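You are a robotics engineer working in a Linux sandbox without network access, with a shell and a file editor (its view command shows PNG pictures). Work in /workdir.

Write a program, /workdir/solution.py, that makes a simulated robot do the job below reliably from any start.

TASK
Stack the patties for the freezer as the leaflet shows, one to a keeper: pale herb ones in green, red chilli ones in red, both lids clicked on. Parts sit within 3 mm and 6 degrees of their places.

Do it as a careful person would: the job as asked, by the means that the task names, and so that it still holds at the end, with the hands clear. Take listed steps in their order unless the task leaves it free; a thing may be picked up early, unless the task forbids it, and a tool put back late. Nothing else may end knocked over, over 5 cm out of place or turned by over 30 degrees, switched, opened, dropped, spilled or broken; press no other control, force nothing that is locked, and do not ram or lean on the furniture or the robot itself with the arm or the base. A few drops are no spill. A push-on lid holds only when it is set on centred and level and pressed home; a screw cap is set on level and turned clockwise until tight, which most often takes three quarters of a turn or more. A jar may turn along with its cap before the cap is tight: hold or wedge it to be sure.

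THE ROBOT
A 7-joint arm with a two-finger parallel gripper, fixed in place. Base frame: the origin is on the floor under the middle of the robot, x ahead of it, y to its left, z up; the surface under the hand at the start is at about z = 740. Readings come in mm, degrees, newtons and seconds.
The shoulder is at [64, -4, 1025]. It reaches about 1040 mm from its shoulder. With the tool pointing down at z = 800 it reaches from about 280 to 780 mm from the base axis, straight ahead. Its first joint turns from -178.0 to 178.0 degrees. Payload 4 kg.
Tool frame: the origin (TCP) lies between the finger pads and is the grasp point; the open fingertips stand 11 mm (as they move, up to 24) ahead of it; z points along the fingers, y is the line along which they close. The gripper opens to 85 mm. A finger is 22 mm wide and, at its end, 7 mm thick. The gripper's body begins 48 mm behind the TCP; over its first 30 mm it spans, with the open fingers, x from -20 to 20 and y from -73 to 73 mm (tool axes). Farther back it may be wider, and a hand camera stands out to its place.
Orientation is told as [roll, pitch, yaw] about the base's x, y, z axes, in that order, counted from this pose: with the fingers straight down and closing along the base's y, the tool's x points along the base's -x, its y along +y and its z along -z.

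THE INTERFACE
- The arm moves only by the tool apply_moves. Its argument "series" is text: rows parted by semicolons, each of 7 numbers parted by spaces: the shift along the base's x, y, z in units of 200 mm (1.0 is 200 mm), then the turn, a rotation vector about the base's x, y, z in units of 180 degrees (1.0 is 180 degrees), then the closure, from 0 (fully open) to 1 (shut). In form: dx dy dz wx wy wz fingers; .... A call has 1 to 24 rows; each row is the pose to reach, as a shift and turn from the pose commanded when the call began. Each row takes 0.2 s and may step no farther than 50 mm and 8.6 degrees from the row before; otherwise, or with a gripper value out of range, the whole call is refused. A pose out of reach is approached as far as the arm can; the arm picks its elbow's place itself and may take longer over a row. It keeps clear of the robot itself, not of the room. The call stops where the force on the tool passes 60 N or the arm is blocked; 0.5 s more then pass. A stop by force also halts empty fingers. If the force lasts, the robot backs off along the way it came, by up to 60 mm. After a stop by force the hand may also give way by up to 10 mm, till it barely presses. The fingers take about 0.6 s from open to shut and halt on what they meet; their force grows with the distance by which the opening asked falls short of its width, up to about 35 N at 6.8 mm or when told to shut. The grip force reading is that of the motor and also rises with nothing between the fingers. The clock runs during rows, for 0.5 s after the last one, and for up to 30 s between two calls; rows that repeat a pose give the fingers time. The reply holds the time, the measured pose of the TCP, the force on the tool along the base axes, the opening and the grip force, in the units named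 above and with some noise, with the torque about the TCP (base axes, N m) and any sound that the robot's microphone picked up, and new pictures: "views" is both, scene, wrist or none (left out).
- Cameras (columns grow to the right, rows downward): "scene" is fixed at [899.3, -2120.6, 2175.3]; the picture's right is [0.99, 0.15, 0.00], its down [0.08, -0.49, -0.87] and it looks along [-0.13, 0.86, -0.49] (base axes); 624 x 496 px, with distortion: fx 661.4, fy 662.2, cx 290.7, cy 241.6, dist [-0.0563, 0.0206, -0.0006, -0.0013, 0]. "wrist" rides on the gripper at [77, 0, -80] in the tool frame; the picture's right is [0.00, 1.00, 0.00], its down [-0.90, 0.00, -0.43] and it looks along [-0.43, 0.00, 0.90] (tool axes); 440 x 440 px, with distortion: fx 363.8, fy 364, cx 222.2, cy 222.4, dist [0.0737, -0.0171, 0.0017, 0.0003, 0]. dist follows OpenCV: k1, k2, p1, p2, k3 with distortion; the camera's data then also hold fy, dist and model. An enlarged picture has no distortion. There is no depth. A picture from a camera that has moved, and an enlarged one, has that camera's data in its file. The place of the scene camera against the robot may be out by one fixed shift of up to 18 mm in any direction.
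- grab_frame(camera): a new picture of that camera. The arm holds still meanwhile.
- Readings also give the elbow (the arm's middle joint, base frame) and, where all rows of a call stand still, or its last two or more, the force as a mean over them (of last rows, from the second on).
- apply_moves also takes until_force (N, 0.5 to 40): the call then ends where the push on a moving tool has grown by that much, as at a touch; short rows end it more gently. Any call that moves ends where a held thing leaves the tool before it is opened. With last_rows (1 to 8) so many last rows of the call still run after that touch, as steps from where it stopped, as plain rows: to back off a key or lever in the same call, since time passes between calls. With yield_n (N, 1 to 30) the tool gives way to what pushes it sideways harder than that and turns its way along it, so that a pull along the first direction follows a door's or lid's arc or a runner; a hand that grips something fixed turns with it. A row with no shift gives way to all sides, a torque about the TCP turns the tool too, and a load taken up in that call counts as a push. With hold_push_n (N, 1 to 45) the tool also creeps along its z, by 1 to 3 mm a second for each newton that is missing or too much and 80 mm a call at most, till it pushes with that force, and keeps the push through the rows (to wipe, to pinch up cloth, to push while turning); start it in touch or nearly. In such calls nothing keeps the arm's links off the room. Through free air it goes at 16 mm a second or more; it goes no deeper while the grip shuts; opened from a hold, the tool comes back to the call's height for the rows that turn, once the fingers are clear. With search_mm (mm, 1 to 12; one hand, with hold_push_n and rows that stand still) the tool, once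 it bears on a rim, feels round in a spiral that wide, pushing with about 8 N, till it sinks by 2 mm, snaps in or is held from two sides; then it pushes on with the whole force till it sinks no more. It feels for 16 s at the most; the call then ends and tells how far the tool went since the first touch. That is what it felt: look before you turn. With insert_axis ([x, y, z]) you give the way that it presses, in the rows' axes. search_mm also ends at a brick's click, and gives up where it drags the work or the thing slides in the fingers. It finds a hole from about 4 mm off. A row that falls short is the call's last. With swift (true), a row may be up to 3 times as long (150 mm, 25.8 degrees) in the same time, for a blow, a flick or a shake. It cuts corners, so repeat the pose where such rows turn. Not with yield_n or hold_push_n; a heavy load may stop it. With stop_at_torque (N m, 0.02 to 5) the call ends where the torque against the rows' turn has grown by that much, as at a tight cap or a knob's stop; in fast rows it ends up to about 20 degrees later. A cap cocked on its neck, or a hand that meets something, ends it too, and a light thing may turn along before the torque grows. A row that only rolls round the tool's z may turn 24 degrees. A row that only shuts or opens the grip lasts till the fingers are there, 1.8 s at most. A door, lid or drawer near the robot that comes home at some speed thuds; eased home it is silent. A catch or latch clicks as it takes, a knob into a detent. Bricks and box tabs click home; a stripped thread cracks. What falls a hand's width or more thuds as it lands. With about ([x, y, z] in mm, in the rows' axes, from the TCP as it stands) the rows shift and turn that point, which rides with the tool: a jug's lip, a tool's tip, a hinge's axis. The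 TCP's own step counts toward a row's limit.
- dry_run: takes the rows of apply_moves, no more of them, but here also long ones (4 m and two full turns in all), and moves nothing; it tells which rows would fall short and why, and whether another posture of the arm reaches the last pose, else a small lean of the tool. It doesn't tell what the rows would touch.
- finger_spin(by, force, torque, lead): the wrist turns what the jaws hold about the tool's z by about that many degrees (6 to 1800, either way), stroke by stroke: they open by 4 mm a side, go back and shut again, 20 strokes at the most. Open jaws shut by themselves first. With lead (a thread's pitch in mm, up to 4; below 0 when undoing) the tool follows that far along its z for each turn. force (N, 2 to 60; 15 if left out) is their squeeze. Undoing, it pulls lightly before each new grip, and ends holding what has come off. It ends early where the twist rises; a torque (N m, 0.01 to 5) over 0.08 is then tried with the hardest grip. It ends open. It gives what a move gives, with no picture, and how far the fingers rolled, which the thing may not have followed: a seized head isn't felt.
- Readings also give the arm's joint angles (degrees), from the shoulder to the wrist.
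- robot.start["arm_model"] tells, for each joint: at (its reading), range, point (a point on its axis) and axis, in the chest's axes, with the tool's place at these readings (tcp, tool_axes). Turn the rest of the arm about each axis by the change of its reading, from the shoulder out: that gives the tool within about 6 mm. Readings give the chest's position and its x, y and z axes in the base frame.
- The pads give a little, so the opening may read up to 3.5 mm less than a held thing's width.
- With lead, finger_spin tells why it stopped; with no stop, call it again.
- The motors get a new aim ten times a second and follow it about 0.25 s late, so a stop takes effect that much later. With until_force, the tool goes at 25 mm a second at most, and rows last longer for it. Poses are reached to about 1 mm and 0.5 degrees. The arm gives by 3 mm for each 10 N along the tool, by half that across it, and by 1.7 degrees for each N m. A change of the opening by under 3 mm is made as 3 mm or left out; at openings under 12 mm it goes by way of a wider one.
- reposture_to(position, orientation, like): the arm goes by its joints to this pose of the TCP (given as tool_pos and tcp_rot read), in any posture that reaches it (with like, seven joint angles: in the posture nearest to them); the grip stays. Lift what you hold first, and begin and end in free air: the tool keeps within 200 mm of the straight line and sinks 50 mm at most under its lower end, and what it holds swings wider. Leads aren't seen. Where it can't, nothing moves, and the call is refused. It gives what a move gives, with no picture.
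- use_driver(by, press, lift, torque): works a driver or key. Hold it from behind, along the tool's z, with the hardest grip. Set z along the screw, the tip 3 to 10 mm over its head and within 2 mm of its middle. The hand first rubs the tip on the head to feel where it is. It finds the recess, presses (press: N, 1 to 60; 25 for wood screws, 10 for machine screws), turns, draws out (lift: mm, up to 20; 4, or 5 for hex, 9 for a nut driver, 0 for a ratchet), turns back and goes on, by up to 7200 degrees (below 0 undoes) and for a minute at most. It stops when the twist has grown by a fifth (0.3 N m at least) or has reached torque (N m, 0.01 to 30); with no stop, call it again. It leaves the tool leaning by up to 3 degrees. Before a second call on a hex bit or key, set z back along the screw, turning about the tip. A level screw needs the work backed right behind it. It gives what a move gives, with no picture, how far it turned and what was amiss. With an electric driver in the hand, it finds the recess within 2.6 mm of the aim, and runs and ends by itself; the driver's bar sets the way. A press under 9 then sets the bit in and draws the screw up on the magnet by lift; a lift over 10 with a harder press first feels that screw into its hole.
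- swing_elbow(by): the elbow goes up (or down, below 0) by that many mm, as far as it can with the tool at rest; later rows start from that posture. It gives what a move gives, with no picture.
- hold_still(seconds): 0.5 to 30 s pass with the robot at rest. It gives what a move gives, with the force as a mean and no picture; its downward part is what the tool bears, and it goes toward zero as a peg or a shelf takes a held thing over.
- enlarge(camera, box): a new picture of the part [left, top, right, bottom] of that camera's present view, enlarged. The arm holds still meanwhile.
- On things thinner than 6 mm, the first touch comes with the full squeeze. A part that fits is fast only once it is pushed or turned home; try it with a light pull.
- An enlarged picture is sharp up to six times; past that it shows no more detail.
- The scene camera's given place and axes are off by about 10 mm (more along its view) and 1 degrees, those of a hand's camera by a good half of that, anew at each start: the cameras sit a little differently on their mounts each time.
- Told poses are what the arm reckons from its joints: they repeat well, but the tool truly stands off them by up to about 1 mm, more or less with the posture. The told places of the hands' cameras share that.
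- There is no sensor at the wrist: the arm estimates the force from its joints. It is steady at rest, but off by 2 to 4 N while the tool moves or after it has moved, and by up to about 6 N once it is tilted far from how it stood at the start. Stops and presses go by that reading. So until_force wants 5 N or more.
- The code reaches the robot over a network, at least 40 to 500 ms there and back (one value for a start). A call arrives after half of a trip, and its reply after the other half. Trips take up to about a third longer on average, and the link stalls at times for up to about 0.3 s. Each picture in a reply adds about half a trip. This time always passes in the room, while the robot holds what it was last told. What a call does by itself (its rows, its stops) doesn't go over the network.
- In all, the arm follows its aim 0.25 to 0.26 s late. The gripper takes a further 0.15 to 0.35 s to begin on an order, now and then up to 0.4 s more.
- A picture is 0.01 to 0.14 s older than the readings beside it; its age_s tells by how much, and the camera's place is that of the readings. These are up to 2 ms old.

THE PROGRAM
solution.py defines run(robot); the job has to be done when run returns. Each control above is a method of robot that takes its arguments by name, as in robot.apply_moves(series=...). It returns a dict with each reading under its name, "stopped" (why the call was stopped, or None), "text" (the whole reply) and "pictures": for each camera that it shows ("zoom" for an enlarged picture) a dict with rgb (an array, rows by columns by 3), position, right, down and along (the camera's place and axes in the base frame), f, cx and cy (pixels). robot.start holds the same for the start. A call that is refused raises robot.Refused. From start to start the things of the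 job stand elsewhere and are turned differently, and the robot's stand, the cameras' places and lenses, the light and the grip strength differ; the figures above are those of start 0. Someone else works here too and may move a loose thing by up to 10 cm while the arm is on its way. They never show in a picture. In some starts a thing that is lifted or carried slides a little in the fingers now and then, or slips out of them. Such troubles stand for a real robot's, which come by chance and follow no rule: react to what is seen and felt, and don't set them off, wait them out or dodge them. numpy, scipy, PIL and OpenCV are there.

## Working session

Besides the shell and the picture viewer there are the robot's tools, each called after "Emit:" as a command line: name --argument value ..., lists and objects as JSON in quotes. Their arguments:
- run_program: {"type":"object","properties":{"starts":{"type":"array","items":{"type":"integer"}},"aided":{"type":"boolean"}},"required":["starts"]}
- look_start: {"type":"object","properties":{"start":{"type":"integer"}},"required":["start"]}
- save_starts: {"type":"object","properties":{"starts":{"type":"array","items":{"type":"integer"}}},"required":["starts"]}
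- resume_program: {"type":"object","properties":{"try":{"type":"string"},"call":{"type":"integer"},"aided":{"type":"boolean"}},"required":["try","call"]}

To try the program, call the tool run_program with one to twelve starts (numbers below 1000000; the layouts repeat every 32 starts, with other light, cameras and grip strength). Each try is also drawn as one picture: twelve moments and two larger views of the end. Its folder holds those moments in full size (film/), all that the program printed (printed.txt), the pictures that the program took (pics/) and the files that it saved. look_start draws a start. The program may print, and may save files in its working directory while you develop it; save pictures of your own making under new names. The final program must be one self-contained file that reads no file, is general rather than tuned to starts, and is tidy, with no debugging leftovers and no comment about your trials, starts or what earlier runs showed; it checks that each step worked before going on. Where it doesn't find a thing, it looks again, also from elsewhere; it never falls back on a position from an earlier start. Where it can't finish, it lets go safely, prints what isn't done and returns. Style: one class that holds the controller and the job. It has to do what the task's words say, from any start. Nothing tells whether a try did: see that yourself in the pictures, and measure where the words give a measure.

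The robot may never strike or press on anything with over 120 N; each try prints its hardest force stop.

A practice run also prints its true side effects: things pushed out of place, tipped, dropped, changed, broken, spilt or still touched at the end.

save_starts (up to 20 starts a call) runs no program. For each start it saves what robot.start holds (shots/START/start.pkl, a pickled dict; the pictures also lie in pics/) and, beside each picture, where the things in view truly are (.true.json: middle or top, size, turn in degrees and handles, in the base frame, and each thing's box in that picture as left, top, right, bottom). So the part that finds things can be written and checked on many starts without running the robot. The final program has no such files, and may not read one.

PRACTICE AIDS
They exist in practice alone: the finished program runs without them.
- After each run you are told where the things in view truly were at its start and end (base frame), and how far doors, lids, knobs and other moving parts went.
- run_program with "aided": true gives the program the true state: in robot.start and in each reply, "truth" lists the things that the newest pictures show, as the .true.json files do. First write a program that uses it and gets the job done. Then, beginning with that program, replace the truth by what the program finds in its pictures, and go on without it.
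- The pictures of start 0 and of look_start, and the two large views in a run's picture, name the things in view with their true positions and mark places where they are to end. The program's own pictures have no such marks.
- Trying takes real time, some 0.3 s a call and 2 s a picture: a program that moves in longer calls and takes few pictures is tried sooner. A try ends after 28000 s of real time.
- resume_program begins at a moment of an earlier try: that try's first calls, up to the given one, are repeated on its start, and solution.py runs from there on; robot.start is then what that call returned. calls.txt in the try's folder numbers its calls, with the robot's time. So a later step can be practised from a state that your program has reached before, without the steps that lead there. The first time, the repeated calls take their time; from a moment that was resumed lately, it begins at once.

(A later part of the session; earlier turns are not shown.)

View /tmp/s.png

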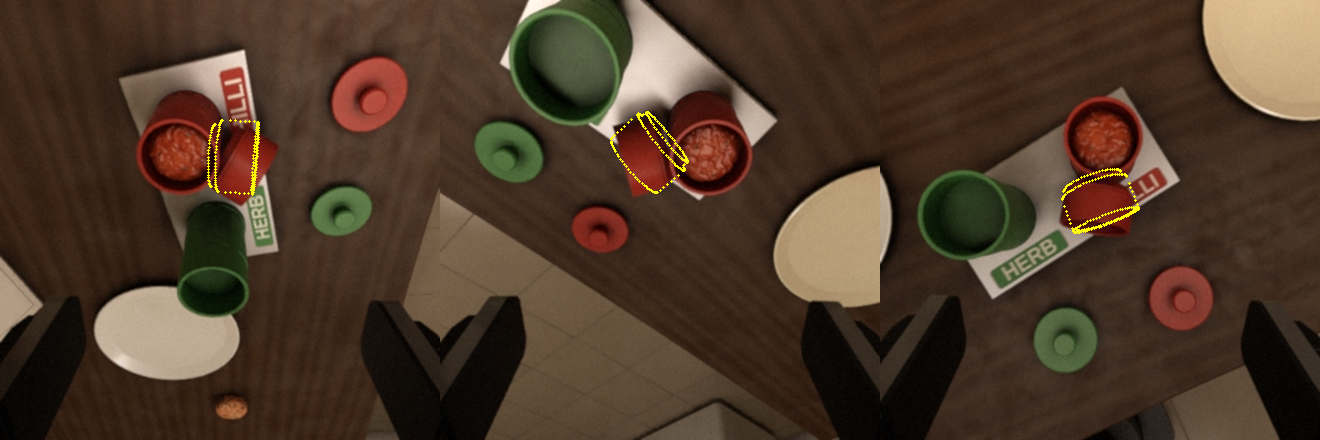

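```bash
cd /workdir && ls && ls dev && wc -l src/*.py && cat dev/build.sh && cat src/a_vision.py
```

```text
dev
pics
runs
shots
solution.py
src
start0
a.png
a_vision_v1.py
a_vision_v2.py
b.png
b_robot_v1.py
b_robot_v2.py
base.py
build.sh
collect.py
common.py
data.py
drops.py
fix10.pkl
load.py
mix.py
mkdrop.sh
new_fit.py
pp.py
s.png
sheet.py
short.py
sum.sh
surv.py
t1.py
t10.py
t11.py
t12.py
t13.py
t14.py
t15.py
t15r.py
t16.py
t16r.py
t17.py
t18.py
t19.py
t2.py
t20.py
t21.py
t22.py
t23.py
t24.py
t25.py
t26.py
t27.py
t3.py
t4.py
t5.py
t6.py
t7.py
t8.py
t9.py
trace.py
vis.py
w.png
  433 src/a_vision.py
  763 src/b_robot.py
 1196 total
cd /workdir; cat src/a_vision.py src/b_robot.py > solution.py; [ "$1" = dev ] && cat dev/trace.py >> solution.py; python3 -c "import ast;ast.parse(open('/workdir/solution.py').read())"; wc -l solution.py
"""Stack patties in keepers on the holder, three to a colour, and click both lids on.

Everything is found with the wrist camera. Lengths are in mm and angles in degrees.
A round thing's pose is the middle of its top face (top) and the direction of its axis.
"""
from contextlib import suppress
from copy import deepcopy
from types import SimpleNamespace as Record

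import cv2
import numpy as np
from scipy.ndimage import gaussian_filter1d, map_coordinates, maximum_filter, maximum_filter1d, uniform_filter1d
from scipy.optimize import least_squares
from scipy.spatial.transform import Rotation, Slerp

UP = np.array([0.0, 0.0, 1.0])
TABLE = 740.0
TABLE_RGB = np.array([84.0, 62.0, 44.0])  # pictures are balanced so that the table looks like this
COLOURS = ("green", "red")


def solid(radius, height, edges, blocks=(), hollow=(0, 0), rough=0.3, match=0.75):
    """A round shape. blocks: its cylinders (radius, from depth, to depth), less the hollow (radius, depth);
    edges: the circles (radius, depth) that show in a picture; rough: how far they stray from circles;
    match: the share of them that a picture from close by has to bear out.
    """
    return Record(radius=radius, height=height, edges=edges, blocks=blocks, hollow=hollow, rough=rough, match=match)


SHAPES = {
    "ring": solid(31, 6, [(31, 0), (27, 0), (31, 6), (27, 6)], [(31, 0, 6)], (27, 9)),
    "rim": solid(30, 0, [(30, 0), (27, 0.6)], match=0.68),
    "keeper": solid(30, 36, [(30, 0), (27, 0.6), (30, 29.7), (26.5, 36)], [(30, 0, 29.7), (26.5, 29.7, 36)], (27, 26.5)),
    "lid": solid(30, 24, [(9, 0), (11, 2), (30, 14.5), (30, 17.5), (26.5, 24)],
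                 [(11, 2, 14.5), (30, 14.5, 17.5), (26.5, 17.5, 24)], match=0.78),
    "patty": solid(25.5, 19, [(23, 2), (24.6, 7), (24.6, 12), (23, 17)], [(23, 2, 17), (24.6, 7, 12)], rough=1.0, match=0.8),
    "plate": solid(95, 13, [(95, 0)], rough=1.2, match=0.98),
}
HOLDER = Record(length=210.0, width=105.0, top=TABLE + 12, ring_gap=110.0, ring_offset=6.5)
RING_TOP = HOLDER.top + SHAPES["ring"].height
LEAFLET = Record(width=420.0, depth=190.0, height=265.0)

# How far a fit may shift (mm) and turn (degrees) a thing along and about x, y and z.
ON_SURFACE = (8, 8, 0, 0, 0, 0)
ANY_POSE = (8, 8, 8, 20, 20, 20)


def unit(vector):
    return vector / np.linalg.norm(vector, axis=-1, keepdims=True)


def direction(angle):
    angle = np.radians(angle)
    return np.stack([np.cos(angle), np.sin(angle), 0 * angle], -1)


def apart(a, b):
    """Distance in the horizontal plane."""
    return np.linalg.norm(np.asarray(a)[..., :2] - np.asarray(b)[..., :2], axis=-1)


def slant(axis):
    return np.degrees(np.arccos(np.clip(axis[2], -1, 1)))


def upright(axis):
    """The shortest turn that takes the vertical to axis."""
    hinge = np.cross(UP, axis) + [1e-9, 0, 0]
    return Rotation.from_rotvec(unit(hinge) * slant(axis), degrees=True)


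def cylinder(top, axis, radius, height):
    circle = upright(axis).apply(radius * direction(np.arange(0, 360, 20)))
    return np.concatenate([top + circle, top + circle - axis * height])


def middle(thing):
    return thing.top - thing.axis * SHAPES[thing.kind].height / 2


# ---------------------------------------------------------------- pictures

def make_view(picture, mount, gains, fingers):
    """A picture with its camera; mount corrects the camera's told pose, fingers hide a part."""
    told = Rotation.from_matrix(np.array([picture[k] for k in ("right", "down", "along")]).T)
    view = Record(told=told, told_origin=np.array(picture["position"], float),
                  focal=np.array([picture["f"], picture.get("fy", picture["f"])]),
                  centre=np.array([picture["cx"], picture["cy"]]),
                  distortion=picture.get("dist", np.zeros(5)), raw=picture["rgb"], fingers=fingers)
    develop(view, mount, gains)
    return view


def camera_pose(view, mount):
    return (view.told_origin + view.told.apply(mount[:3]),
            (view.told * Rotation.from_rotvec(mount[3:6], degrees=True)).as_matrix())


def develop(view, mount, gains):
    view.origin, view.axes = camera_pose(view, mount)
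    view.rgb = cv2.GaussianBlur(view.raw.astype(np.float32), (0, 0), 0.7) * np.float32(gains)
    for finger in view.fingers:
        hide(view, finger)


def hide(view, points):
    """Blank the part of the picture that the hull of these points covers."""
    pixels = project(view, points, field=2.5)
    pixels = pixels[np.isfinite(pixels[:, 0])]
    if len(pixels) > 2:
        mask = np.zeros(view.rgb.shape[:2], np.uint8)
        cv2.fillConvexPoly(mask, cv2.convexHull(pixels.astype(np.int32)), 1)
        view.rgb[mask > 0] = np.nan


def project(view, points, field=1.0):
    local = (points - view.origin) @ view.axes
    depth = np.where(local[..., 2] > 1, local[..., 2], np.nan)
    x, y = local[..., 0] / depth, local[..., 1] / depth
    k1, k2, p1, p2, k3 = view.distortion
    r = np.where(x * x + y * y < field, x * x + y * y, np.nan)
    scale = 1 + r * (k1 + r * (k2 + r * k3))
    return view.centre + view.focal * np.stack([x * scale + 2 * p1 * x * y + p2 * (r + 2 * x * x),
                                                y * scale + 2 * p2 * x * y + p1 * (r + 2 * y * y)], -1)


def sample(view, image, points):
    """The image's values at these places; nan where they are out of sight."""
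    pixels = np.nan_to_num(project(view, points), nan=-9)
    return map_coordinates(image, [pixels[..., 1], pixels[..., 0]], order=1, cval=np.nan)


def contrast(kind, colour):
    """Weights for red, green and blue that make such a thing brighter than what lies round it."""
    if kind in ("plate", "leaflet"):
        return np.float32([0, 0.5, 0.5])
    if colour == "red":
        return np.float32([1, -0.5, -0.5])
    return np.float32([1, 0, -1] if kind == "patty" else [-0.5, 1, -0.5])


def tinted(rgb, kind, colour):
    """Which of these pixels have the colour of such a thing."""
    r, g, b = np.log(np.moveaxis(rgb, -1, 0) + 6)
    meaty = g - b > 0.27 * (r - g) + 0.04
    if kind == "patty":
        return meaty & (r > 4.3) & (r - g > 0.53) if colour == "red" else meaty & (r > 4.85) & (abs(r - g - 0.36) < 0.17)
    if colour == "green":
        return r - g < -0.08
    return r - g > 0.25 if kind == "ring" else ~meaty & (r - g > 0.33)


def colours_at(view, points):
    """The colours at these places; nan where they are out of sight."""
    pixels = np.nan_to_num(project(view, points), nan=-9).astype(np.float32)
    return cv2.remap(view.rgb, pixels, None, cv2.INTER_LINEAR, borderValue=(np.nan,) * 3)


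def tint_share(view, kind, colour, top, axis=UP):
    """How much of what shows of a thing in this pose has the thing's colour."""
    shape = SHAPES[kind]
    depth, radii = {"ring": (0, [28.9]), "rim": (0, [28.5]), "lid": (16, [8, 16, 24])}.get(kind, (shape.height / 2, [6, 12, 18]))
    spokes = upright(axis).apply(direction(np.arange(0, 360, 15)))
    colours = colours_at(view, top - depth * axis + np.multiply.outer(radii, spokes))
    return tinted(colours, kind, colour).sum() / max(np.isfinite(colours[..., 0]).sum(), 1)


# ---------------------------------------------------------------- fitting shapes to pictures

def contour(kind, top, axis, eye):
    """Points on those edges of a thing that show from eye, and the directions across them."""
    shape, frame = SHAPES[kind], upright(axis)
    eye = frame.inv().apply(eye - top)
    points, tangents = [], []
    for radius, depth in shape.edges:
        angles = np.linspace(0, 360, int(min(2.4 * radius, 90)), endpoint=False)
        points.append(radius * direction(angles) - depth * UP)
        tangents.append(direction(angles + 90))
    for radius, start, end in shape.blocks:
        for side in (-1, 1) if np.hypot(*eye[:2]) > radius else ():
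            angle = np.degrees(np.arctan2(eye[1], eye[0]) + side * np.arccos(radius / np.hypot(*eye[:2])))
            depths = np.arange(start + 3, end - 3, 4.0)
            points.append(radius * direction(angle) - np.outer(depths, UP))
            tangents.append(np.tile(UP, (len(depths), 1)))
    points, tangents = np.concatenate(points), np.concatenate(tangents)
    rays = unit(eye - points)
    behind = -30 if kind == "patty" else 1  # a patty is rounded: only its silhouette shows
    along = points[:, None] + rays[:, None] * np.arange(behind, 60, 1.5)[:, None]
    r, depth = np.hypot(along[..., 0], along[..., 1]), -along[..., 2]
    filled = np.zeros(r.shape, bool)
    for radius, start, end in shape.blocks:
        filled |= (r < radius - 0.05) & (start < depth) & (depth < end)
    shown = ~(filled & ((r > shape.hollow[0] + 0.05) | (depth > shape.hollow[1]))).any(1)
    across = unit(np.cross(tangents, rays))
    across *= np.sign((across * (points + shape.height / 2 * UP)).sum(1, keepdims=True))
    return top + frame.apply(points[shown]), frame.apply(across[shown])


def edge_table(view, kind, colour, points, across, offsets):
    """How much of an edge there is at these offsets across each point: from 0 to 1, or nan if out of sight."""
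    pixel = np.linalg.norm(view.origin - points.mean(0)) / view.focal[0] / (offsets[1] - offsets[0])
    colours = colours_at(view, points[:, None] + across[:, None] * offsets[:, None])
    step, around = max(round(pixel), 1), 2 * int(2.5 * pixel + 1) + 1
    change = np.roll(colours, step, 1) - np.roll(colours, -step, 1)
    if kind in ("patty", "plate"):
        change = np.maximum(change @ contrast(kind, colour), 0)
    else:
        change = np.linalg.norm(change, axis=2)
    change[:, :step] = change[:, -step:] = 0
    peak = maximum_filter1d(np.nan_to_num(change), around, axis=1)
    sharpness = 1 - uniform_filter1d(np.nan_to_num(change), 2 * around + 1, axis=1) / (peak + 0.01)
    return (change / (peak + (8 if kind == "patty" else 3))) ** 2 * np.clip(2.5 * sharpness, 0, 1)


def fit(views, kind, colour, top, axis=UP, freedom=ON_SURFACE, frame=np.eye(3), rounds=5):
    """The pose near the given one in which a thing's edges lie best on the edges in the pictures.

    freedom counts along the columns of frame. Of the result, seen is the share of the thing's edges
    that is in sight, and match the share of these that the pictures bear out.
    """
    rough, chance = SHAPES[kind].rough, np.random.default_rng(0)
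    freedom, moved = np.array(freedom) + 1e-6, np.zeros(6)
    for scale in 0.5 ** np.arange(rounds):
        contours = [contour(kind, top, axis, view.origin) for view in views]
        points, across = (np.concatenate(part) for part in zip(*contours))
        slopes = np.c_[across @ frame, np.radians(np.cross(points - top, across) @ frame)]
        moves = chance.uniform(-1, 1, (1200, 6)) * np.clip(scale * np.array([6, 6, 6, 12, 12, 12]), scale * freedom, freedom)
        moves[0] = 0
        shifts = moves @ slopes.T
        span = 2.5 * shifts.std()
        offsets = np.linspace(-span - 3, span + 3, 81)
        spacing = offsets[1] - offsets[0]
        table = np.concatenate([edge_table(view, kind, colour, *edges, offsets) for view, edges in zip(views, contours)])
        merit = gaussian_filter1d(np.nan_to_num(table, nan=0.15), max(0.1 * span, 0.5 * rough) / spacing, axis=1)
        scores = merit[np.arange(len(merit)), np.rint(shifts / spacing + 40).astype(int).clip(0, 80)].mean(1)
        ranking = np.argsort(0.02 * (((moved + moves) / freedom) ** 2).sum(1) - scores)
        move = moves[ranking[:1 if scale > 0.3 else 6]].mean(0)
        moved += move
        top, axis = top + frame @ move[:3], Rotation.from_rotvec(frame @ move[3:], degrees=True).apply(axis)
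    distance = np.linalg.norm(views[0].origin - top)
    near = np.where(abs(offsets - (slopes @ move)[:, None]) < rough + 0.5 * distance / views[0].focal[0], table, 0)
    seen, borne_out = np.isfinite(near).all(1), near.max(1) > 0.35
    return Record(kind=kind, colour=colour, top=top, axis=axis, views=len(views), score=scores[ranking[0]],
                  seen=seen.mean(), match=borne_out.sum() / max(seen.sum(), 1),
                  distance=distance, ray=(top - views[0].origin) @ views[0].axes)


def candidates(view, kind, colour, height, centre, reach):
    """Places near centre where the picture resembles such a thing with its top at this height."""
    shape, cell = SHAPES[kind], 4.0 if kind == "plate" else 1.5
    hollow = kind in ("ring", "rim", "keeper")
    radius, depth = (28.6, 0) if hollow else max(shape.edges)
    steps = np.arange(-reach - radius - 10, reach + radius + 10, cell)
    grid = np.stack(np.meshgrid(centre[0] + steps, centre[1] + steps, [height - depth]), -1)[:, :, 0]
    plan = sample(view, view.rgb @ contrast(kind, colour), grid)
    rows, columns = np.gradient(plan)
    scale = np.hypot(rows, columns) + 4
    rows, columns = (np.nan_to_num(part / scale).astype(np.float32) for part in (rows, columns))
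    count = int((radius + 8) / cell)
    y, x = np.mgrid[-count:count + 1, -count:count + 1] * cell
    r = np.hypot(x, y) + 1e-6
    if hollow:
        ring = np.exp(-((r - radius - 1.8) / 1.5) ** 2) - np.exp(-((r - radius + 1.8) / 1.5) ** 2)
    else:
        ring = np.exp(-((r - radius) / (2 * cell)) ** 2)
    ring /= abs(ring).sum()
    vote = -cv2.filter2D(columns, -1, ring * x / r) - cv2.filter2D(rows, -1, ring * y / r)
    peaks = (vote == maximum_filter(vote, count | 1)) & (vote > 0.07) & (apart(grid, centre) < reach)
    return [np.array([*place[:2], height]) for place in grid[peaks][np.argsort(-vote[peaks])][:8]]


def convincing(thing):
    return (thing.seen > (0.45 if thing.kind in ("plate", "rim") else 0.6)
            and thing.match > SHAPES[thing.kind].match - thing.distance / 4000)


def in_full_view(view, thing):
    shape = SHAPES[thing.kind]
    outline = cylinder(thing.top + 5 * thing.axis, thing.axis, shape.radius + 5, shape.height + 5)
    return np.isfinite(sample(view, view.rgb[..., 0], outline)).mean() > 0.9


def find(view, kind, colour, centre, reach, support):
    """Upright things of one sort near centre; support tells how high the surface is at a place."""
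    shape, found = SHAPES[kind], []
    for place in candidates(view, kind, colour, support(centre) + shape.height, centre, reach):
        rise = support(place) + shape.height - place[2]
        place = place + (place - view.origin) * rise / (place[2] - view.origin[2])
        if kind == "plate" or tint_share(view, kind, colour, place) > 0.6:
            found.append(fit([view], kind, colour, place))
    return [thing for thing in found if convincing(thing)]


def likeliest(things):
    """Of things that claim the same place, the best attested; a keeper fits a lid's shape fairly well too."""
    kept = []
    for thing in sorted(things, key=lambda thing: (-thing.views, 0.08 * (thing.kind == "lid") - thing.score)):
        if all(np.linalg.norm(middle(thing) - middle(other)) > 35 for other in kept):
            kept.append(thing)
    return kept


def tint_mask(view, kind, colour):
    """An image that is near 1 where the picture has the colour of such a thing."""
    return cv2.GaussianBlur(np.float32(tinted(view.rgb, kind, colour)), (0, 0), 1.5)


def patches(view, kind, colour):
    """Places on the table where a patch of about the size of such a thing has its colour."""
    grid = view.origin * [1, 1, 0] + np.moveaxis(np.mgrid[-400:400:4, -400:400:4, :1], 0, -1)[:, :, 0] + (TABLE + 15) * UP
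    plan = np.nan_to_num(sample(view, tint_mask(view, kind, colour), grid))
    near, wide = cv2.blur(plan, (9, 9)), cv2.blur(plan, (35, 35))
    merit = cv2.GaussianBlur(plan, (0, 0), 5)
    return list(grid[(merit == maximum_filter(merit, 15)) & (near > 0.45) & (wide < 0.4)])


def poses_near(views, kind, colour, spot, skyline):
    """Well-fitting poses, however tilted, of such a thing within some 11 cm of spot; the best come first."""
    shape, chance = SHAPES[kind], np.random.default_rng(0)
    masks = [tint_mask(view, kind, colour) for view in views]

    def covered(points):
        shares = np.array([sample(view, mask, points) for view, mask in zip(views, masks)])
        return np.where(np.isfinite(shares).sum(0) > 1, np.nan_to_num(shares, nan=1).min(0), 0)

    middles = np.mgrid[-110:111:4, -110:111:4, 8:150:4].reshape(3, -1).T + [spot[0], spot[1], TABLE]
    middles = middles[covered(middles) > 0.6]
    middles = chance.permutation(middles[middles[:, 2] > skyline(middles) + 3])[:1200]
    if not len(middles):
        return []
    axes = np.array([UP * np.cos(np.radians(tilt)) + direction(angle) * np.sin(np.radians(tilt))
                     for tilt in range(0, 181, 18)
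                     for angle in np.linspace(0, 360, 1 + int(17 * np.sin(np.radians(tilt))), endpoint=False)])
    hull = np.concatenate([0.9 * (radius * direction(np.arange(0, 360, 30)) + (shape.height / 2 - depth) * UP)
                           for radius, *depths in shape.blocks for depth in depths])
    merit = np.array([covered(middles[:, None] + upright(axis).apply(hull)).mean(1) for axis in axes])
    fits = []
    for index in np.argsort(-merit.max(1))[:70]:
        top = middles[merit[index].argmax()] + axes[index] * shape.height / 2
        fits.append(fit(views, kind, colour, top, axes[index], ANY_POSE, rounds=3))
    fits = [fit(views, kind, colour, middle(thing) + way * thing.axis * shape.height / 2, way * thing.axis, ANY_POSE)
            for thing in sorted(fits, key=lambda thing: -thing.score)[:8] for way in (1, -1)]
    for thing in fits:
        if kind == "patty" and thing.axis[2] < 0:
            thing.top, thing.axis = 2 * middle(thing) - thing.top, -thing.axis
    return sorted((thing for thing in fits if convincing(thing) and middle(thing)[2] > skyline(middle(thing))),
                  key=lambda thing: -thing.score)


# ---------------------------------------------------------------- the leaflet and the camera's mount

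def leaflet_face(leaflet):
    """Points on the leaflet's board; foot is the middle of its lower edge, facing points to its back."""
    side = direction(leaflet.facing + 90) * LEAFLET.width
    rise = direction(leaflet.facing) * LEAFLET.depth + UP * LEAFLET.height
    return leaflet.foot + np.mgrid[-0.5:0.5:25j, 0:1:20j].reshape(2, -1).T @ np.array([side, rise])


def find_leaflet(views):
    """The pose at which the lower and side edges of a pale, leaning board fit the pictures best."""
    along, up = np.linspace(-0.48, 0.48, 13), np.linspace(0.03, 0.6, 6)
    border = np.r_[np.c_[along, 0 * along], np.c_[0 * up - 0.5, up], np.c_[0 * up + 0.5, up]]
    outward = np.r_[[(0, -1)] * 13, [(-1, 0)] * 6, [(1, 0)] * 6] / np.array([LEAFLET.width, 325.0])
    images = [view.rgb @ contrast("leaflet", None) for view in views]

    def merit(poses, gap):
        foot = np.c_[poses[:, :2], np.full(len(poses), TABLE)][:, None]
        side = LEAFLET.width * direction(poses[:, 2] + 90)[:, None]
        rise = (LEAFLET.depth * direction(poses[:, 2]) + LEAFLET.height * UP)[:, None]
        total, count = 0, 0
        for view, image in zip(views, images):
            inner, outer = (sample(view, image, foot + side * at[:, :1] + rise * at[:, 1:])
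                            for at in (border - gap * outward, border + gap * outward))
            contrast = np.minimum(inner, 130) - outer - np.maximum(outer - 80, 0)
            total, count = total + np.nan_to_num(contrast), count + np.isfinite(contrast)
        return (total / np.maximum(count, 1)).mean(1)

    poses = np.array([(*(reach * direction(bearing))[:2], bearing + turn) for reach in range(450, 1100, 20)
                      for bearing in np.arange(-90, 100, 1200 / reach) for turn in range(-42, 43, 6)])
    for gap, step in ((16, None), (8, (5, 5, 1.5)), (4, (2, 2, 0.5))):
        if step:
            poses = best + np.mgrid[-4:5, -4:5, -4:5].reshape(3, -1).T * step
        scores = merit(poses, gap)
        best = poses[scores.argmax()]
    return Record(foot=np.array([*best[:2], TABLE]), facing=best[2], score=scores.max())


def find_rings(view, centre, reach, doubt):
    """The holder's two rings, if both are in sight; their apparent height may be out by doubt."""
    rings = []
    for colour in COLOURS:
        fits = [fit([view], "ring", colour, place, freedom=(8, 8, 10, 0, 0, 0))
                for height in RING_TOP + np.arange(-doubt, doubt + 1, 14)
                for place in candidates(view, "ring", colour, height, centre, reach)[:4]]
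        rings.append([ring for ring in fits if convincing(ring)
                      and tint_share(view, "ring", colour, ring.top) - tint_share(view, "keeper", colour, ring.top) > 0.5])
    pairs = [(green, red) for green in rings[0] for red in rings[1]
             if abs(apart(green.top, red.top) - HOLDER.ring_gap) < 6]
    return max(pairs, key=lambda pair: pair[0].match + pair[1].match, default=())


def solve_mount(sightings, gains):
    """The camera's mounting error that makes all sightings (view, ring) of the two rings agree.

    Also gives the rings' middles and the mean misfit.
    """
    def misfit(x):
        centres, errors = x[7:].reshape(2, 2), []
        for (view, ring), ray in zip(sightings, rays):
            origin, axes = camera_pose(view, x)
            ray = axes @ ray
            place = origin + ray * (RING_TOP + x[6] - origin[2]) / ray[2]
            errors.append((place[:2] - centres[COLOURS.index(ring.colour)]) * 1000 / ring.distance)
        return np.concatenate([x[:7] / [8, 8, 15, 0.6, 0.6, 0.6, 0.4], [(apart(*centres) - HOLDER.ring_gap) / 0.1]] + errors)

    for _ in range(2):
        rays = [ring.ray for _, ring in sightings]
        centres = [np.mean([ring.top[:2] for _, ring in sightings if ring.colour == c], 0) for c in COLOURS]
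        result = least_squares(misfit, np.r_[np.zeros(7), np.ravel(centres)], loss="soft_l1")
        mount, centres = result.x[:6], np.c_[result.x[7:].reshape(2, 2), [RING_TOP] * 2]
        for view, _ in sightings:
            develop(view, mount, gains)
        sightings = [(view, fit([view], "ring", ring.colour, centres[COLOURS.index(ring.colour)], freedom=(4, 4, 0, 0, 0, 0)))
                     for view, ring in sightings]
    return mount, centres, np.mean(abs(result.fun[8:]))


def white_balance(views):
    """Gains that give the brown table, which fills most of these views, its standard colour."""
    pixels = np.concatenate([view.raw[:290:4, ::4].reshape(-1, 3) for view in views]).astype(float)
    red, green = pixels[:, 0], pixels[:, 1]
    pixels = pixels[(red > 1.08 * green) & (red < 2 * green) & (green < np.percentile(green, 65))]
    return TABLE_RGB / np.median(pixels, 0)
```

```bash
cd /workdir && sed -n 1,420p src/b_robot.py
```

```text
# ---------------------------------------------------------------- the hand and the arm

SHOULDER = np.array([60.0, 0.0, 1025.0])
UPPER_ARM, FOREARM, HAND_LENGTH = 421.0, 314.0, 312.0  # the last from the wrist to the TCP
DOWNWARD = Rotation.from_matrix(np.diag([-1.0, 1.0, -1.0]))  # the tool's axes at zero roll, pitch and yaw
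SURVEY_HEIGHT = 1120.0
STATIONS = ([(400, angle) for angle in range(-45, 91, 45)] + [(540, angle) for angle in range(66, -90, -22)]
            + [(670, angle) for angle in range(-77, 100, 22)])  # radius and bearing, to look for the holder from
TURNS = (0, 17, -17, 34, -34, 51, -51, 68, -68, 85, -85)  # of the hand about the vertical, from facing outward
LEANS = np.arange(-30, 69, 2)  # of the fingers, from straight down toward the camera's side
OVERTURNED = 45  # a thing that slants more is stood up before it is used

# opening: to go round the thing; width: between the pads; depth: how far down they hold it.
GRIPS = {
    "keeper": Record(opening=74.0, width=60.0, depth=20.0, squeeze=55.0),
    "patty": Record(opening=63.0, width=50.0, depth=10.5, squeeze=49.4),
    "lid": Record(opening=42.0, width=21.0, depth=13.0, squeeze=0.0),
}
NESTING = 6.0  # how deep a keeper's foot or a lid's plug goes into the rim below
PATTY_DEPTH = 8.0  # how far a patty's top lies under its keeper's rim
STEPS = ("keeper", "patty") * 3 + ("lid",)


def bearing(place):
    return np.degrees(np.arctan2(place[1], place[0] - SHOULDER[0]))


def polar(radius, angle, height):
    return SHOULDER * [1, 1, 0] + radius * direction(angle) + height * UP


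def spin(angle):
    return Rotation.from_euler("z", angle, degrees=True)


def attitude(heading, lean=0.0):
    """The tool's axes with the camera on the side of heading and the fingers leaning that way."""
    return spin(heading + 180) * Rotation.from_euler("y", lean, degrees=True) * DOWNWARD


def reachable(position, axes):
    """Whether the arm takes this pose with its elbow up and no joint near its end."""
    fingers = axes.apply(UP)
    wrist = position - HAND_LENGTH * fingers - SHOULDER
    span = np.linalg.norm(wrist)
    if not 275 < span < 712 or np.hypot(*wrist[:2]) < 190:
        return False
    dip = np.arccos((span ** 2 + FOREARM ** 2 - UPPER_ARM ** 2) / (2 * span * FOREARM))
    forearm = Rotation.from_rotvec(dip * unit(np.cross(UP, wrist))).apply(wrist / span)
    return forearm @ fingers > np.cos(np.radians(112))


def fingertip(opening):
    """How far the fingertips stand ahead of the TCP."""
    return np.interp(opening, [20, 40, 50, 60, 70, 85], [24, 22.4, 20.8, 19, 16.2, 11])


def finger_points(opening, spare=0.0):
    """Points on the two fingers, in the tool's frame."""
    section = np.array([(0, 0), (7, 0), (0, -18), (9, -18), (0, -37), (15, -37), (0, -55), (28, -55)])
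    return [np.array([(x, side * (opening / 2 + y), fingertip(opening) + z + spare)
                      for x in (-11 - spare, 0, 11 + spare) for y, z in section]) for side in (-1, 1)]


def hand_points(opening):
    """Points on the fingers, the gripper's body, the camera and the wrist, in the tool's frame."""
    body = np.mgrid[-20:20:2j, -73:73:9j, -48:-48:1j].reshape(3, -1).T
    camera = np.mgrid[40:105:4j, -28:28:3j, -52:-52:1j].reshape(3, -1).T
    wrist = [48 * direction(np.arange(0, 360, 30)) - UP * back for back in (78, 130, 190, 250, 310)]
    return np.concatenate(finger_points(opening) + [body, camera] + wrist)


def grip_for(thing):
    """A lid is taken by its knob, but by its edge, like a keeper, when it lies overturned."""
    return GRIPS["keeper" if thing.kind == "lid" and slant(thing.axis) > OVERTURNED else thing.kind]


def grasp_pose(thing, turn, lean):
    """The tool's pose for taking a thing with the hand turned and leaning so."""
    grip, axes = grip_for(thing), attitude(bearing(thing.top) + turn, lean)
    if slant(thing.axis) > OVERTURNED:
        _, start, end = max(SHAPES[thing.kind].blocks)
        return thing.top - thing.axis * (start + end) / 2 - axes.apply([0, 0, fingertip(grip.width) - 9]), axes
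    slope = axes.inv().apply(thing.axis)[0]
    depth = grip.depth - (0 if thing.kind == "patty" else (11 - 7 * abs(slope)) * abs(slope))
    return thing.top - thing.axis * depth - axes.apply([-7 * slope, 0, fingertip(grip.width)]), axes


def best_lean(axis):
    """The hand's lean that brings an axis, given in the tool's frame, nearest to upright; also the slant left."""
    lean = LEANS[(direction(LEANS) @ [-axis[2], axis[0], 0]).argmax()]
    return lean, slant(attitude(0, lean).apply(axis))


def name(kind, colour):
    return f"{'herb' if colour == 'green' else 'chilli'} patty" if kind == "patty" else f"{colour} {kind}"


class PattyStacker:
    """The robot's controller and the job. A step that goes wrong raises RuntimeError."""

    def __init__(self, robot):
        self.robot = robot
        self.reply = robot.start
        self.opening = 85.0
        self.mount = np.zeros(6)
        self.gains = np.ones(3)
        self.leaflet = None
        self.stacks = {}  # by colour: the middle of the uppermost rim
        self.done = {colour: 0 for colour in COLOURS}
        self.plates = []
        self.things = []  # loose keepers, patties and lids
        self.spots = []  # places that are known to be on the table
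        self.mishap = None  # where the hand was when something last went wrong
        self.held = None  # the thing in the hand, its pose in the tool's frame
        self.snapped = False  # whether the lid last taken has been heard to click

    # ------------------------------------------------------------ moving

    @property
    def position(self):
        return np.array(self.reply["tool_pos"], float)

    @property
    def axes(self):
        return Rotation.from_euler("xyz", self.reply["tcp_rot"], degrees=True) * DOWNWARD

    def send(self, rows, **options):
        """One call; each row is a shift and a turn from the pose last commanded."""
        series = ";".join(" ".join(f"{value:.6f}" for value in (*shift / 200, *turn / 180, 1 - self.opening / 85))
                          for shift, turn in rows)
        self.reply = self.robot.apply_moves(series=series, **options)
        self.snapped |= "snap" in self.reply["text"]
        stopped = self.reply["stopped"]
        if stopped and "left the tool" in stopped:
            if self.held:
                self.held = None
                raise RuntimeError("it slipped out of the fingers")
        elif stopped and "until_force" not in options:
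            raise RuntimeError(f"the arm stopped: {stopped}")

    def follow(self, poses, look=False):
        """Move through these poses, more gently with a load; with look, end with a picture."""
        stride, swing = (30, 6) if self.held else (45, 8)
        steps = [(self.position, self.axes)]
        for position, axes in poses:
            start, start_axes = steps[-1]
            turn = (axes * start_axes.inv()).as_rotvec(degrees=True)
            count = int(max(np.linalg.norm(position - start) / stride, np.linalg.norm(turn) / swing)) + 1
            steps += [(start + (position - start) * share, Rotation.from_rotvec(turn * share, degrees=True) * start_axes)
                      for share in np.arange(1, count + 1) / count]
        steps = steps[1:] + steps[-1:] * (2 if look else 1)
        while steps:
            batch, steps = steps[:18], steps[18:]
            self.send([(position - self.position, (axes * self.axes.inv()).as_rotvec(degrees=True))
                       for position, axes in batch], **({"views": "wrist"} if look and not steps else {}))
            if np.linalg.norm(batch[-1][0] - self.position) > 4:
                raise RuntimeError("the arm fell short of its aim")
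        return self.view() if look else None

    def go(self, position, axes=None, look=False):
        return self.follow([(position, self.axes if axes is None else axes)], look)

    def rise(self, height, look=False):
        """Go straight up, as far as the arm reaches."""
        while height > 5 and not reachable(self.position + height * UP, self.axes):
            height -= 5
        return self.go(self.position + height * UP, look=look)

    def feel_down(self, depth, stride=4.0, force=7):
        """Go down by depth or until something is touched; tells whether it was."""
        count = int(max(depth, 0) / stride) + 1
        self.send([(-UP * depth * row / count, np.zeros(3)) for row in range(1, count + 1)], until_force=force)
        return bool(self.reply["stopped"])

    def set_fingers(self, opening):
        self.opening = opening
        self.send([(np.zeros(3), np.zeros(3))])

    def unwind(self, angle):
        """Take the empty hand up and in at this bearing, with the elbow up and the wrist untwisted."""
        with suppress(RuntimeError):
            self.rise(SURVEY_HEIGHT - self.position[2])
        self.reply = self.robot.reposture_to(
            position=polar(400, angle, SURVEY_HEIGHT).tolist(), like=[angle, 10, 0, 80, 0, 90, 0],
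            orientation=(attitude(angle) * DOWNWARD.inv()).as_euler("xyz", degrees=True).tolist())

    def travel(self, position, axes, look=False):
        """Go there round the robot's column, no higher than it takes to clear what is on the table."""
        joints = self.reply["joint angles"]
        if not self.held and (abs(joints[2]) > 65 or abs(joints[4]) > 80):
            self.unwind(bearing(self.position))
        start, shares = self.position, np.linspace(0, 1, 25)
        angles = np.linspace(bearing(start), bearing(position), len(shares))
        ends = Rotation.concatenate([spin(-angles[0]) * self.axes, spin(-angles[-1]) * axes])
        turns = [np.degrees(np.arctan2(side[0], -side[1])) for side in ends.apply([0, 1, 0])]
        leaning = Slerp([0, 1], Rotation.concatenate([spin(-turn) * end for turn, end in zip(turns, ends)]))
        attitudes = [spin(angle) * leaning(share) for angle, share in zip(angles + np.interp(shares, [0, 1], turns), shares)]
        radii = np.linspace(apart(start, SHOULDER), apart(position, SHOULDER), len(shares))
        routes = []
        for detour in (0, 50, 100, 160, 230):
            bend = detour * np.minimum(1, 1.3 * np.sin(np.pi * shares))
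            path = np.array([polar(*place) for place in
                             zip(radii - bend, angles, np.linspace(start[2], position[2], len(shares)))])
            lacking = [max(0, 10 - self.clearance(place, turn, 12, floor=TABLE + 36)) for place, turn in zip(path, attitudes)]
            needed = path[:, 2] + lacking
            path[:, 2] = (needed[None] - 0.5 * np.maximum(apart(path[:, None], path[None]) - 30, 0)).max(1)
            blocked = sum(not reachable(place, turn) for place, turn in zip(path, attitudes))
            over = self.held and any(apart(path, rim).min() < 55 for colour, rim in self.stacks.items() if colour != self.held.colour)
            routes.append((300 * blocked + 60 * bool(over) + path[:, 2].max() + 0.1 * detour, path))
        path = min(routes, key=lambda route: route[0])[1]
        poses = [(path[0], attitudes[0])]
        for pose in zip(path[1:-1], attitudes[1:-1]):
            if np.linalg.norm(pose[0] - poses[-1][0]) > 20 or (pose[1] * poses[-1][1].inv()).magnitude() > 0.08:
                poses.append(pose)
        return self.follow(poses + [(path[-1], axes), (position, axes)], look)

    # ------------------------------------------------------------ what stands where

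    def on_holder(self, points, margin):
        if not self.stacks:
            return np.zeros(np.shape(points)[:-1], bool)
        green, red = (self.stacks[colour] * [1, 1, 0] for colour in COLOURS)
        along, offset = unit(red - green), points - (green + red) / 2
        return ((abs(offset @ along) < HOLDER.length / 2 + margin)
                & (abs(offset @ np.cross(UP, along) + HOLDER.ring_offset) < HOLDER.width / 2 + margin))

    def support(self, place):
        """The height of the surface on which a thing there stands."""
        for plate in self.plates:
            if apart(place, plate.top) < SHAPES["plate"].radius:
                return TABLE + np.interp(apart(place, plate.top), [50, 90], [5, 11])
        return HOLDER.top if self.on_holder(place, 0) else TABLE

    def skyline(self, points, margin, ignore=None):
        """For each point, the height of the tallest thing within margin of it."""
        heights = [np.where(self.on_holder(points, margin), HOLDER.top, TABLE)]
        for plate in self.plates:
            distance = apart(points, plate.top)
            heights.append((TABLE + np.interp(distance + margin, [72, 93], [5, 13]))
                           * (distance < SHAPES["plate"].radius + margin))
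        for colour, rim in self.stacks.items():
            lid = SHAPES["lid"].height - NESTING if self.done[colour] == len(STEPS) else 0
            heights.append((rim[2] + lid) * (apart(points, rim) < SHAPES["ring"].radius + margin))
        for thing in self.things:
            if thing is not ignore:
                shape, tilt = SHAPES[thing.kind], np.hypot(*thing.axis[:2])
                highest = middle(thing)[2] + shape.height / 2 * abs(thing.axis[2]) + shape.radius * tilt
                heights.append(highest * (apart(points, middle(thing)) < shape.radius + 5 * tilt + margin))
        if self.leaflet:
            offset, room = points - self.leaflet.foot, margin + 15
            back = offset @ direction(self.leaflet.facing) + room
            over = abs(offset @ direction(self.leaflet.facing + 90)) < LEAFLET.width / 2 + room
            heights.append((TABLE + LEAFLET.height * np.clip(back / LEAFLET.depth, 0, 1))
                           * (over & (back < LEAFLET.depth + 2 * room)))
        return np.max(heights, 0)

    def clearance(self, position, axes, margin, opening=None, ignore=None, loaded=True, floor=TABLE):
        """The least gap under the hand and its load in this pose."""
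        points = hand_points(opening or max(self.opening, self.reply["grip_width"]))
        if self.held and loaded:
            shape = SHAPES[self.held.kind]
            points = np.concatenate([points, cylinder(self.held.top, self.held.axis, shape.radius, shape.height)])
        points = position + axes.apply(points)
        return (points[:, 2] - np.maximum(self.skyline(points, margin, ignore), floor)).min()

    # ------------------------------------------------------------ looking

    def view(self):
        fingers = [self.position + self.axes.apply(finger) for finger in finger_points(self.reply["grip_width"], 1)]
        return make_view(self.reply["pictures"]["wrist"], self.mount, self.gains, fingers)

    def look(self):
        return self.go(self.position, look=True)

    def look_at(self, target, distance, turn=0, lean=20, aside=0.0):
        """A picture with target a little above its middle, or aside, and at about this distance."""
        sight = unit(np.array([-0.33, aside, 0.94]))
        for further in range(0, 200, 40):
            for outward in range(0, 41, 8):
                tip = Rotation.from_rotvec(direction(bearing(target) - 90) * outward, degrees=True)
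                for share in (1, 0.5, 0):
                    axes = tip * attitude(bearing(target) + turn, lean * share)
                    position = target - axes.apply(sight * (distance + further) + [77, 0, -80])
                    if reachable(position, axes) and self.clearance(position, axes, 15) > 15:
                        return self.travel(position, axes, look=True)
        raise RuntimeError("there is no place to look from")

    def look_down(self, radius, angle):
        return self.go(polar(radius, angle, SURVEY_HEIGHT), attitude(angle, 29), look=True)

    def observe(self, view):
        """Bring the lists of plates and loose things up to date from one picture."""
        hide(view, leaflet_face(self.leaflet))
        for colour, rim in self.stacks.items():
            if self.done[colour]:
                hide(view, cylinder(rim, UP, 36, rim[2] - HOLDER.top))
        drop = view.origin[2] - TABLE
        centre, reach = view.origin + view.axes[:, 2] * drop / -view.axes[2, 2], 0.85 * drop
        for plate in find(view, "plate", None, centre, reach, lambda place: TABLE):
            twins = [other for other in self.plates if apart(other.top, plate.top) < 150]
            if not twins or plate.seen > twins[0].seen or apart(plate.top, twins[0].top) > 12:
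                self.plates = [other for other in self.plates if apart(other.top, plate.top) >= 150] + [plate]
        known = [thing for thing in self.things if not in_full_view(view, thing) or self.still_there(view, thing)]
        seen = [thing for kind in GRIPS for colour in COLOURS for thing in find(view, kind, colour, centre, reach, self.support)
                if apart(thing.top, self.stacks[colour]) < 650 and not self.on_holder(thing.top, 10)]
        self.things = likeliest(known + [thing for thing in likeliest(seen) if thing.seen > 0.8])

    def still_there(self, view, thing):
        """Measure a listed thing anew; tells whether it is there."""
        now = fit([view], thing.kind, thing.colour, thing.top, thing.axis, (4, 4, 0, 0, 0, 0))
        if min(now.seen, now.match) < 0.62 or tint_share(view, thing.kind, thing.colour, now.top, now.axis) < 0.3:
            return False
        thing.top = now.top
        return True

    def loose(self, kind, colour):
        return [thing for thing in self.things if (thing.kind, thing.colour) == (kind, colour)]

    def forget(self, thing):
        self.things = [other for other in self.things if other is not thing]

    def survey(self):
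        """Find the holder and the leaflet, calibrate the camera on the rings, and list the things."""
        self.unwind(0.0)
        self.set_fingers(85)
        views, sightings = [], []
        for radius, angle in STATIONS:
            if sightings and radius > 400:
                break
            view = self.look_down(radius, angle)
            views.append(view)
            sightings += [(view, ring) for ring in find_rings(view, polar(radius + 100, angle, 0), 350, 14)]
        if not sightings:
            raise RuntimeError("the holder was not found")
        self.mount, rings, _ = solve_mount(sightings, self.gains)
        holder = rings.mean(0)
        views += [self.look_down(620, bearing(holder) + turn) for turn in (32, 0, -32)]
        self.gains = white_balance(views[-3:])
        for view in views:
            develop(view, self.mount, self.gains)
        self.leaflet = find_leaflet(views)
        sightings += [(view, ring) for view in views[-3:] for ring in find_rings(view, holder, 150, 0)]
        self.calibrate(holder, sightings)
        for view in views:
            develop(view, self.mount, self.gains)
        self.leaflet = find_leaflet(views)
        for view in views + views:
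            self.observe(view)
        places = [thing.top * [1, 1, 0] + TABLE * UP for thing in self.things]
        self.spots = [(one + other) / 2 for index, one in enumerate(places) for other in places[index:]]

    def calibrate(self, holder, sightings):
        for _ in range(3):
            for turn, lean, distance, aside in ((-70, 10, 300, 0.15), (0, 5, 230, 0), (70, 10, 300, -0.15), (20, 25, 240, 0)):
                view = self.look_at(holder, distance, turn, lean, aside)
                sightings += [(view, ring) for ring in find_rings(view, holder, 180, 14)]
            if len(sightings) < 6:
                continue
            mount, rings, misfit = solve_mount(sightings, self.gains)
            if misfit < 2.5:
                self.mount, self.stacks = mount, dict(zip(COLOURS, rings))
                return
            holder, sightings = np.mean([ring.top for _, ring in sightings[-2:]], 0), []
        raise RuntimeError("the pictures of the holder do not agree")

    def examine(self, spot, kind, colour):
        """Look at a spot from three sides for such a thing lying in any pose, and list it."""
        spot = np.array([*spot[:2], self.skyline(spot, 20) + 10])
        views = [self.look_at(spot, 270, turn, lean) for turn, lean in ((-70, -10), (70, -10), (0, 25))]
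        found = poses_near(views, kind, colour, spot, lambda points: self.skyline(points, -8))
        self.things = likeliest(self.things + found[:1])

    def search(self, kind, colour):
        """Look round until such a thing is listed; after a mishap, until all that are still to be stacked are."""
        wanted = 1 if self.mishap is None else STEPS[self.done[colour]:].count(kind)
        places = [polar(radius, bearing(self.stacks[colour]) + turn, TABLE)
                  for radius in (400, 720, 560, 840) for turn in (0, 25, -25, 50, -50)]
        examined = []
        if self.mishap is not None:
            places = sorted(places + [self.mishap * [1, 1, 0] + TABLE * UP], key=lambda place: apart(place, self.mishap))
        for place in places:
            if len(self.loose(kind, colour)) >= wanted:
                break
            view = self.look_at(place, 400)
            self.observe(view)
            for thing in self.things:
                hide(view, cylinder(thing.top, thing.axis, SHAPES[thing.kind].radius + 2, SHAPES[thing.kind].height))
            spots = [spot for spot in patches(view, kind, colour)
                     if apart(spot, self.stacks[colour]) < 650 and not self.on_holder(spot, 0)]
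            if self.mishap is not None:
                spots = sorted(spots + [self.mishap], key=lambda spot: apart(spot, self.mishap))
            for spot in spots:
                if len(self.loose(kind, colour)) < wanted and all(apart(spot, other) > 60 for other in examined):
                    examined.append(spot)
                    self.examine(spot, kind, colour)
        self.mishap = None
        if not self.loose(kind, colour):
            raise LookupError(f"no {name(kind, colour)} was found")

    # ------------------------------------------------------------ picking up

    def deliverable(self, colour, axis):
        """Whether a thing held with this axis, in the tool's frame, can be taken straight to its stack."""
        rim, lean = self.stacks[colour], best_lean(axis)[0]
        return -15 < lean < 45 and any(reachable(rim + 85 * UP, attitude(bearing(rim) + turn, lean)) for turn in (0, 51))

    def plan_grasp(self, thing):
        """The turn and lean of the hand that leave most room and suit where the thing is to go."""
        options = []
        for turn in range(-150, 151, 10) if slant(thing.axis) > 8 else TURNS:
            if abs(thing.axis @ direction(bearing(thing.top) + turn + 90)) > 0.14:
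                continue
            for lean in LEANS[::3]:
                position, axes = grasp_pose(thing, turn, lean)
                if not (reachable(position, axes) and reachable(position + 55 * UP, axes)):
                    continue
                room = sum(self.clearance(position, axes, margin, grip_for(thing).opening, thing) > 0.8
```

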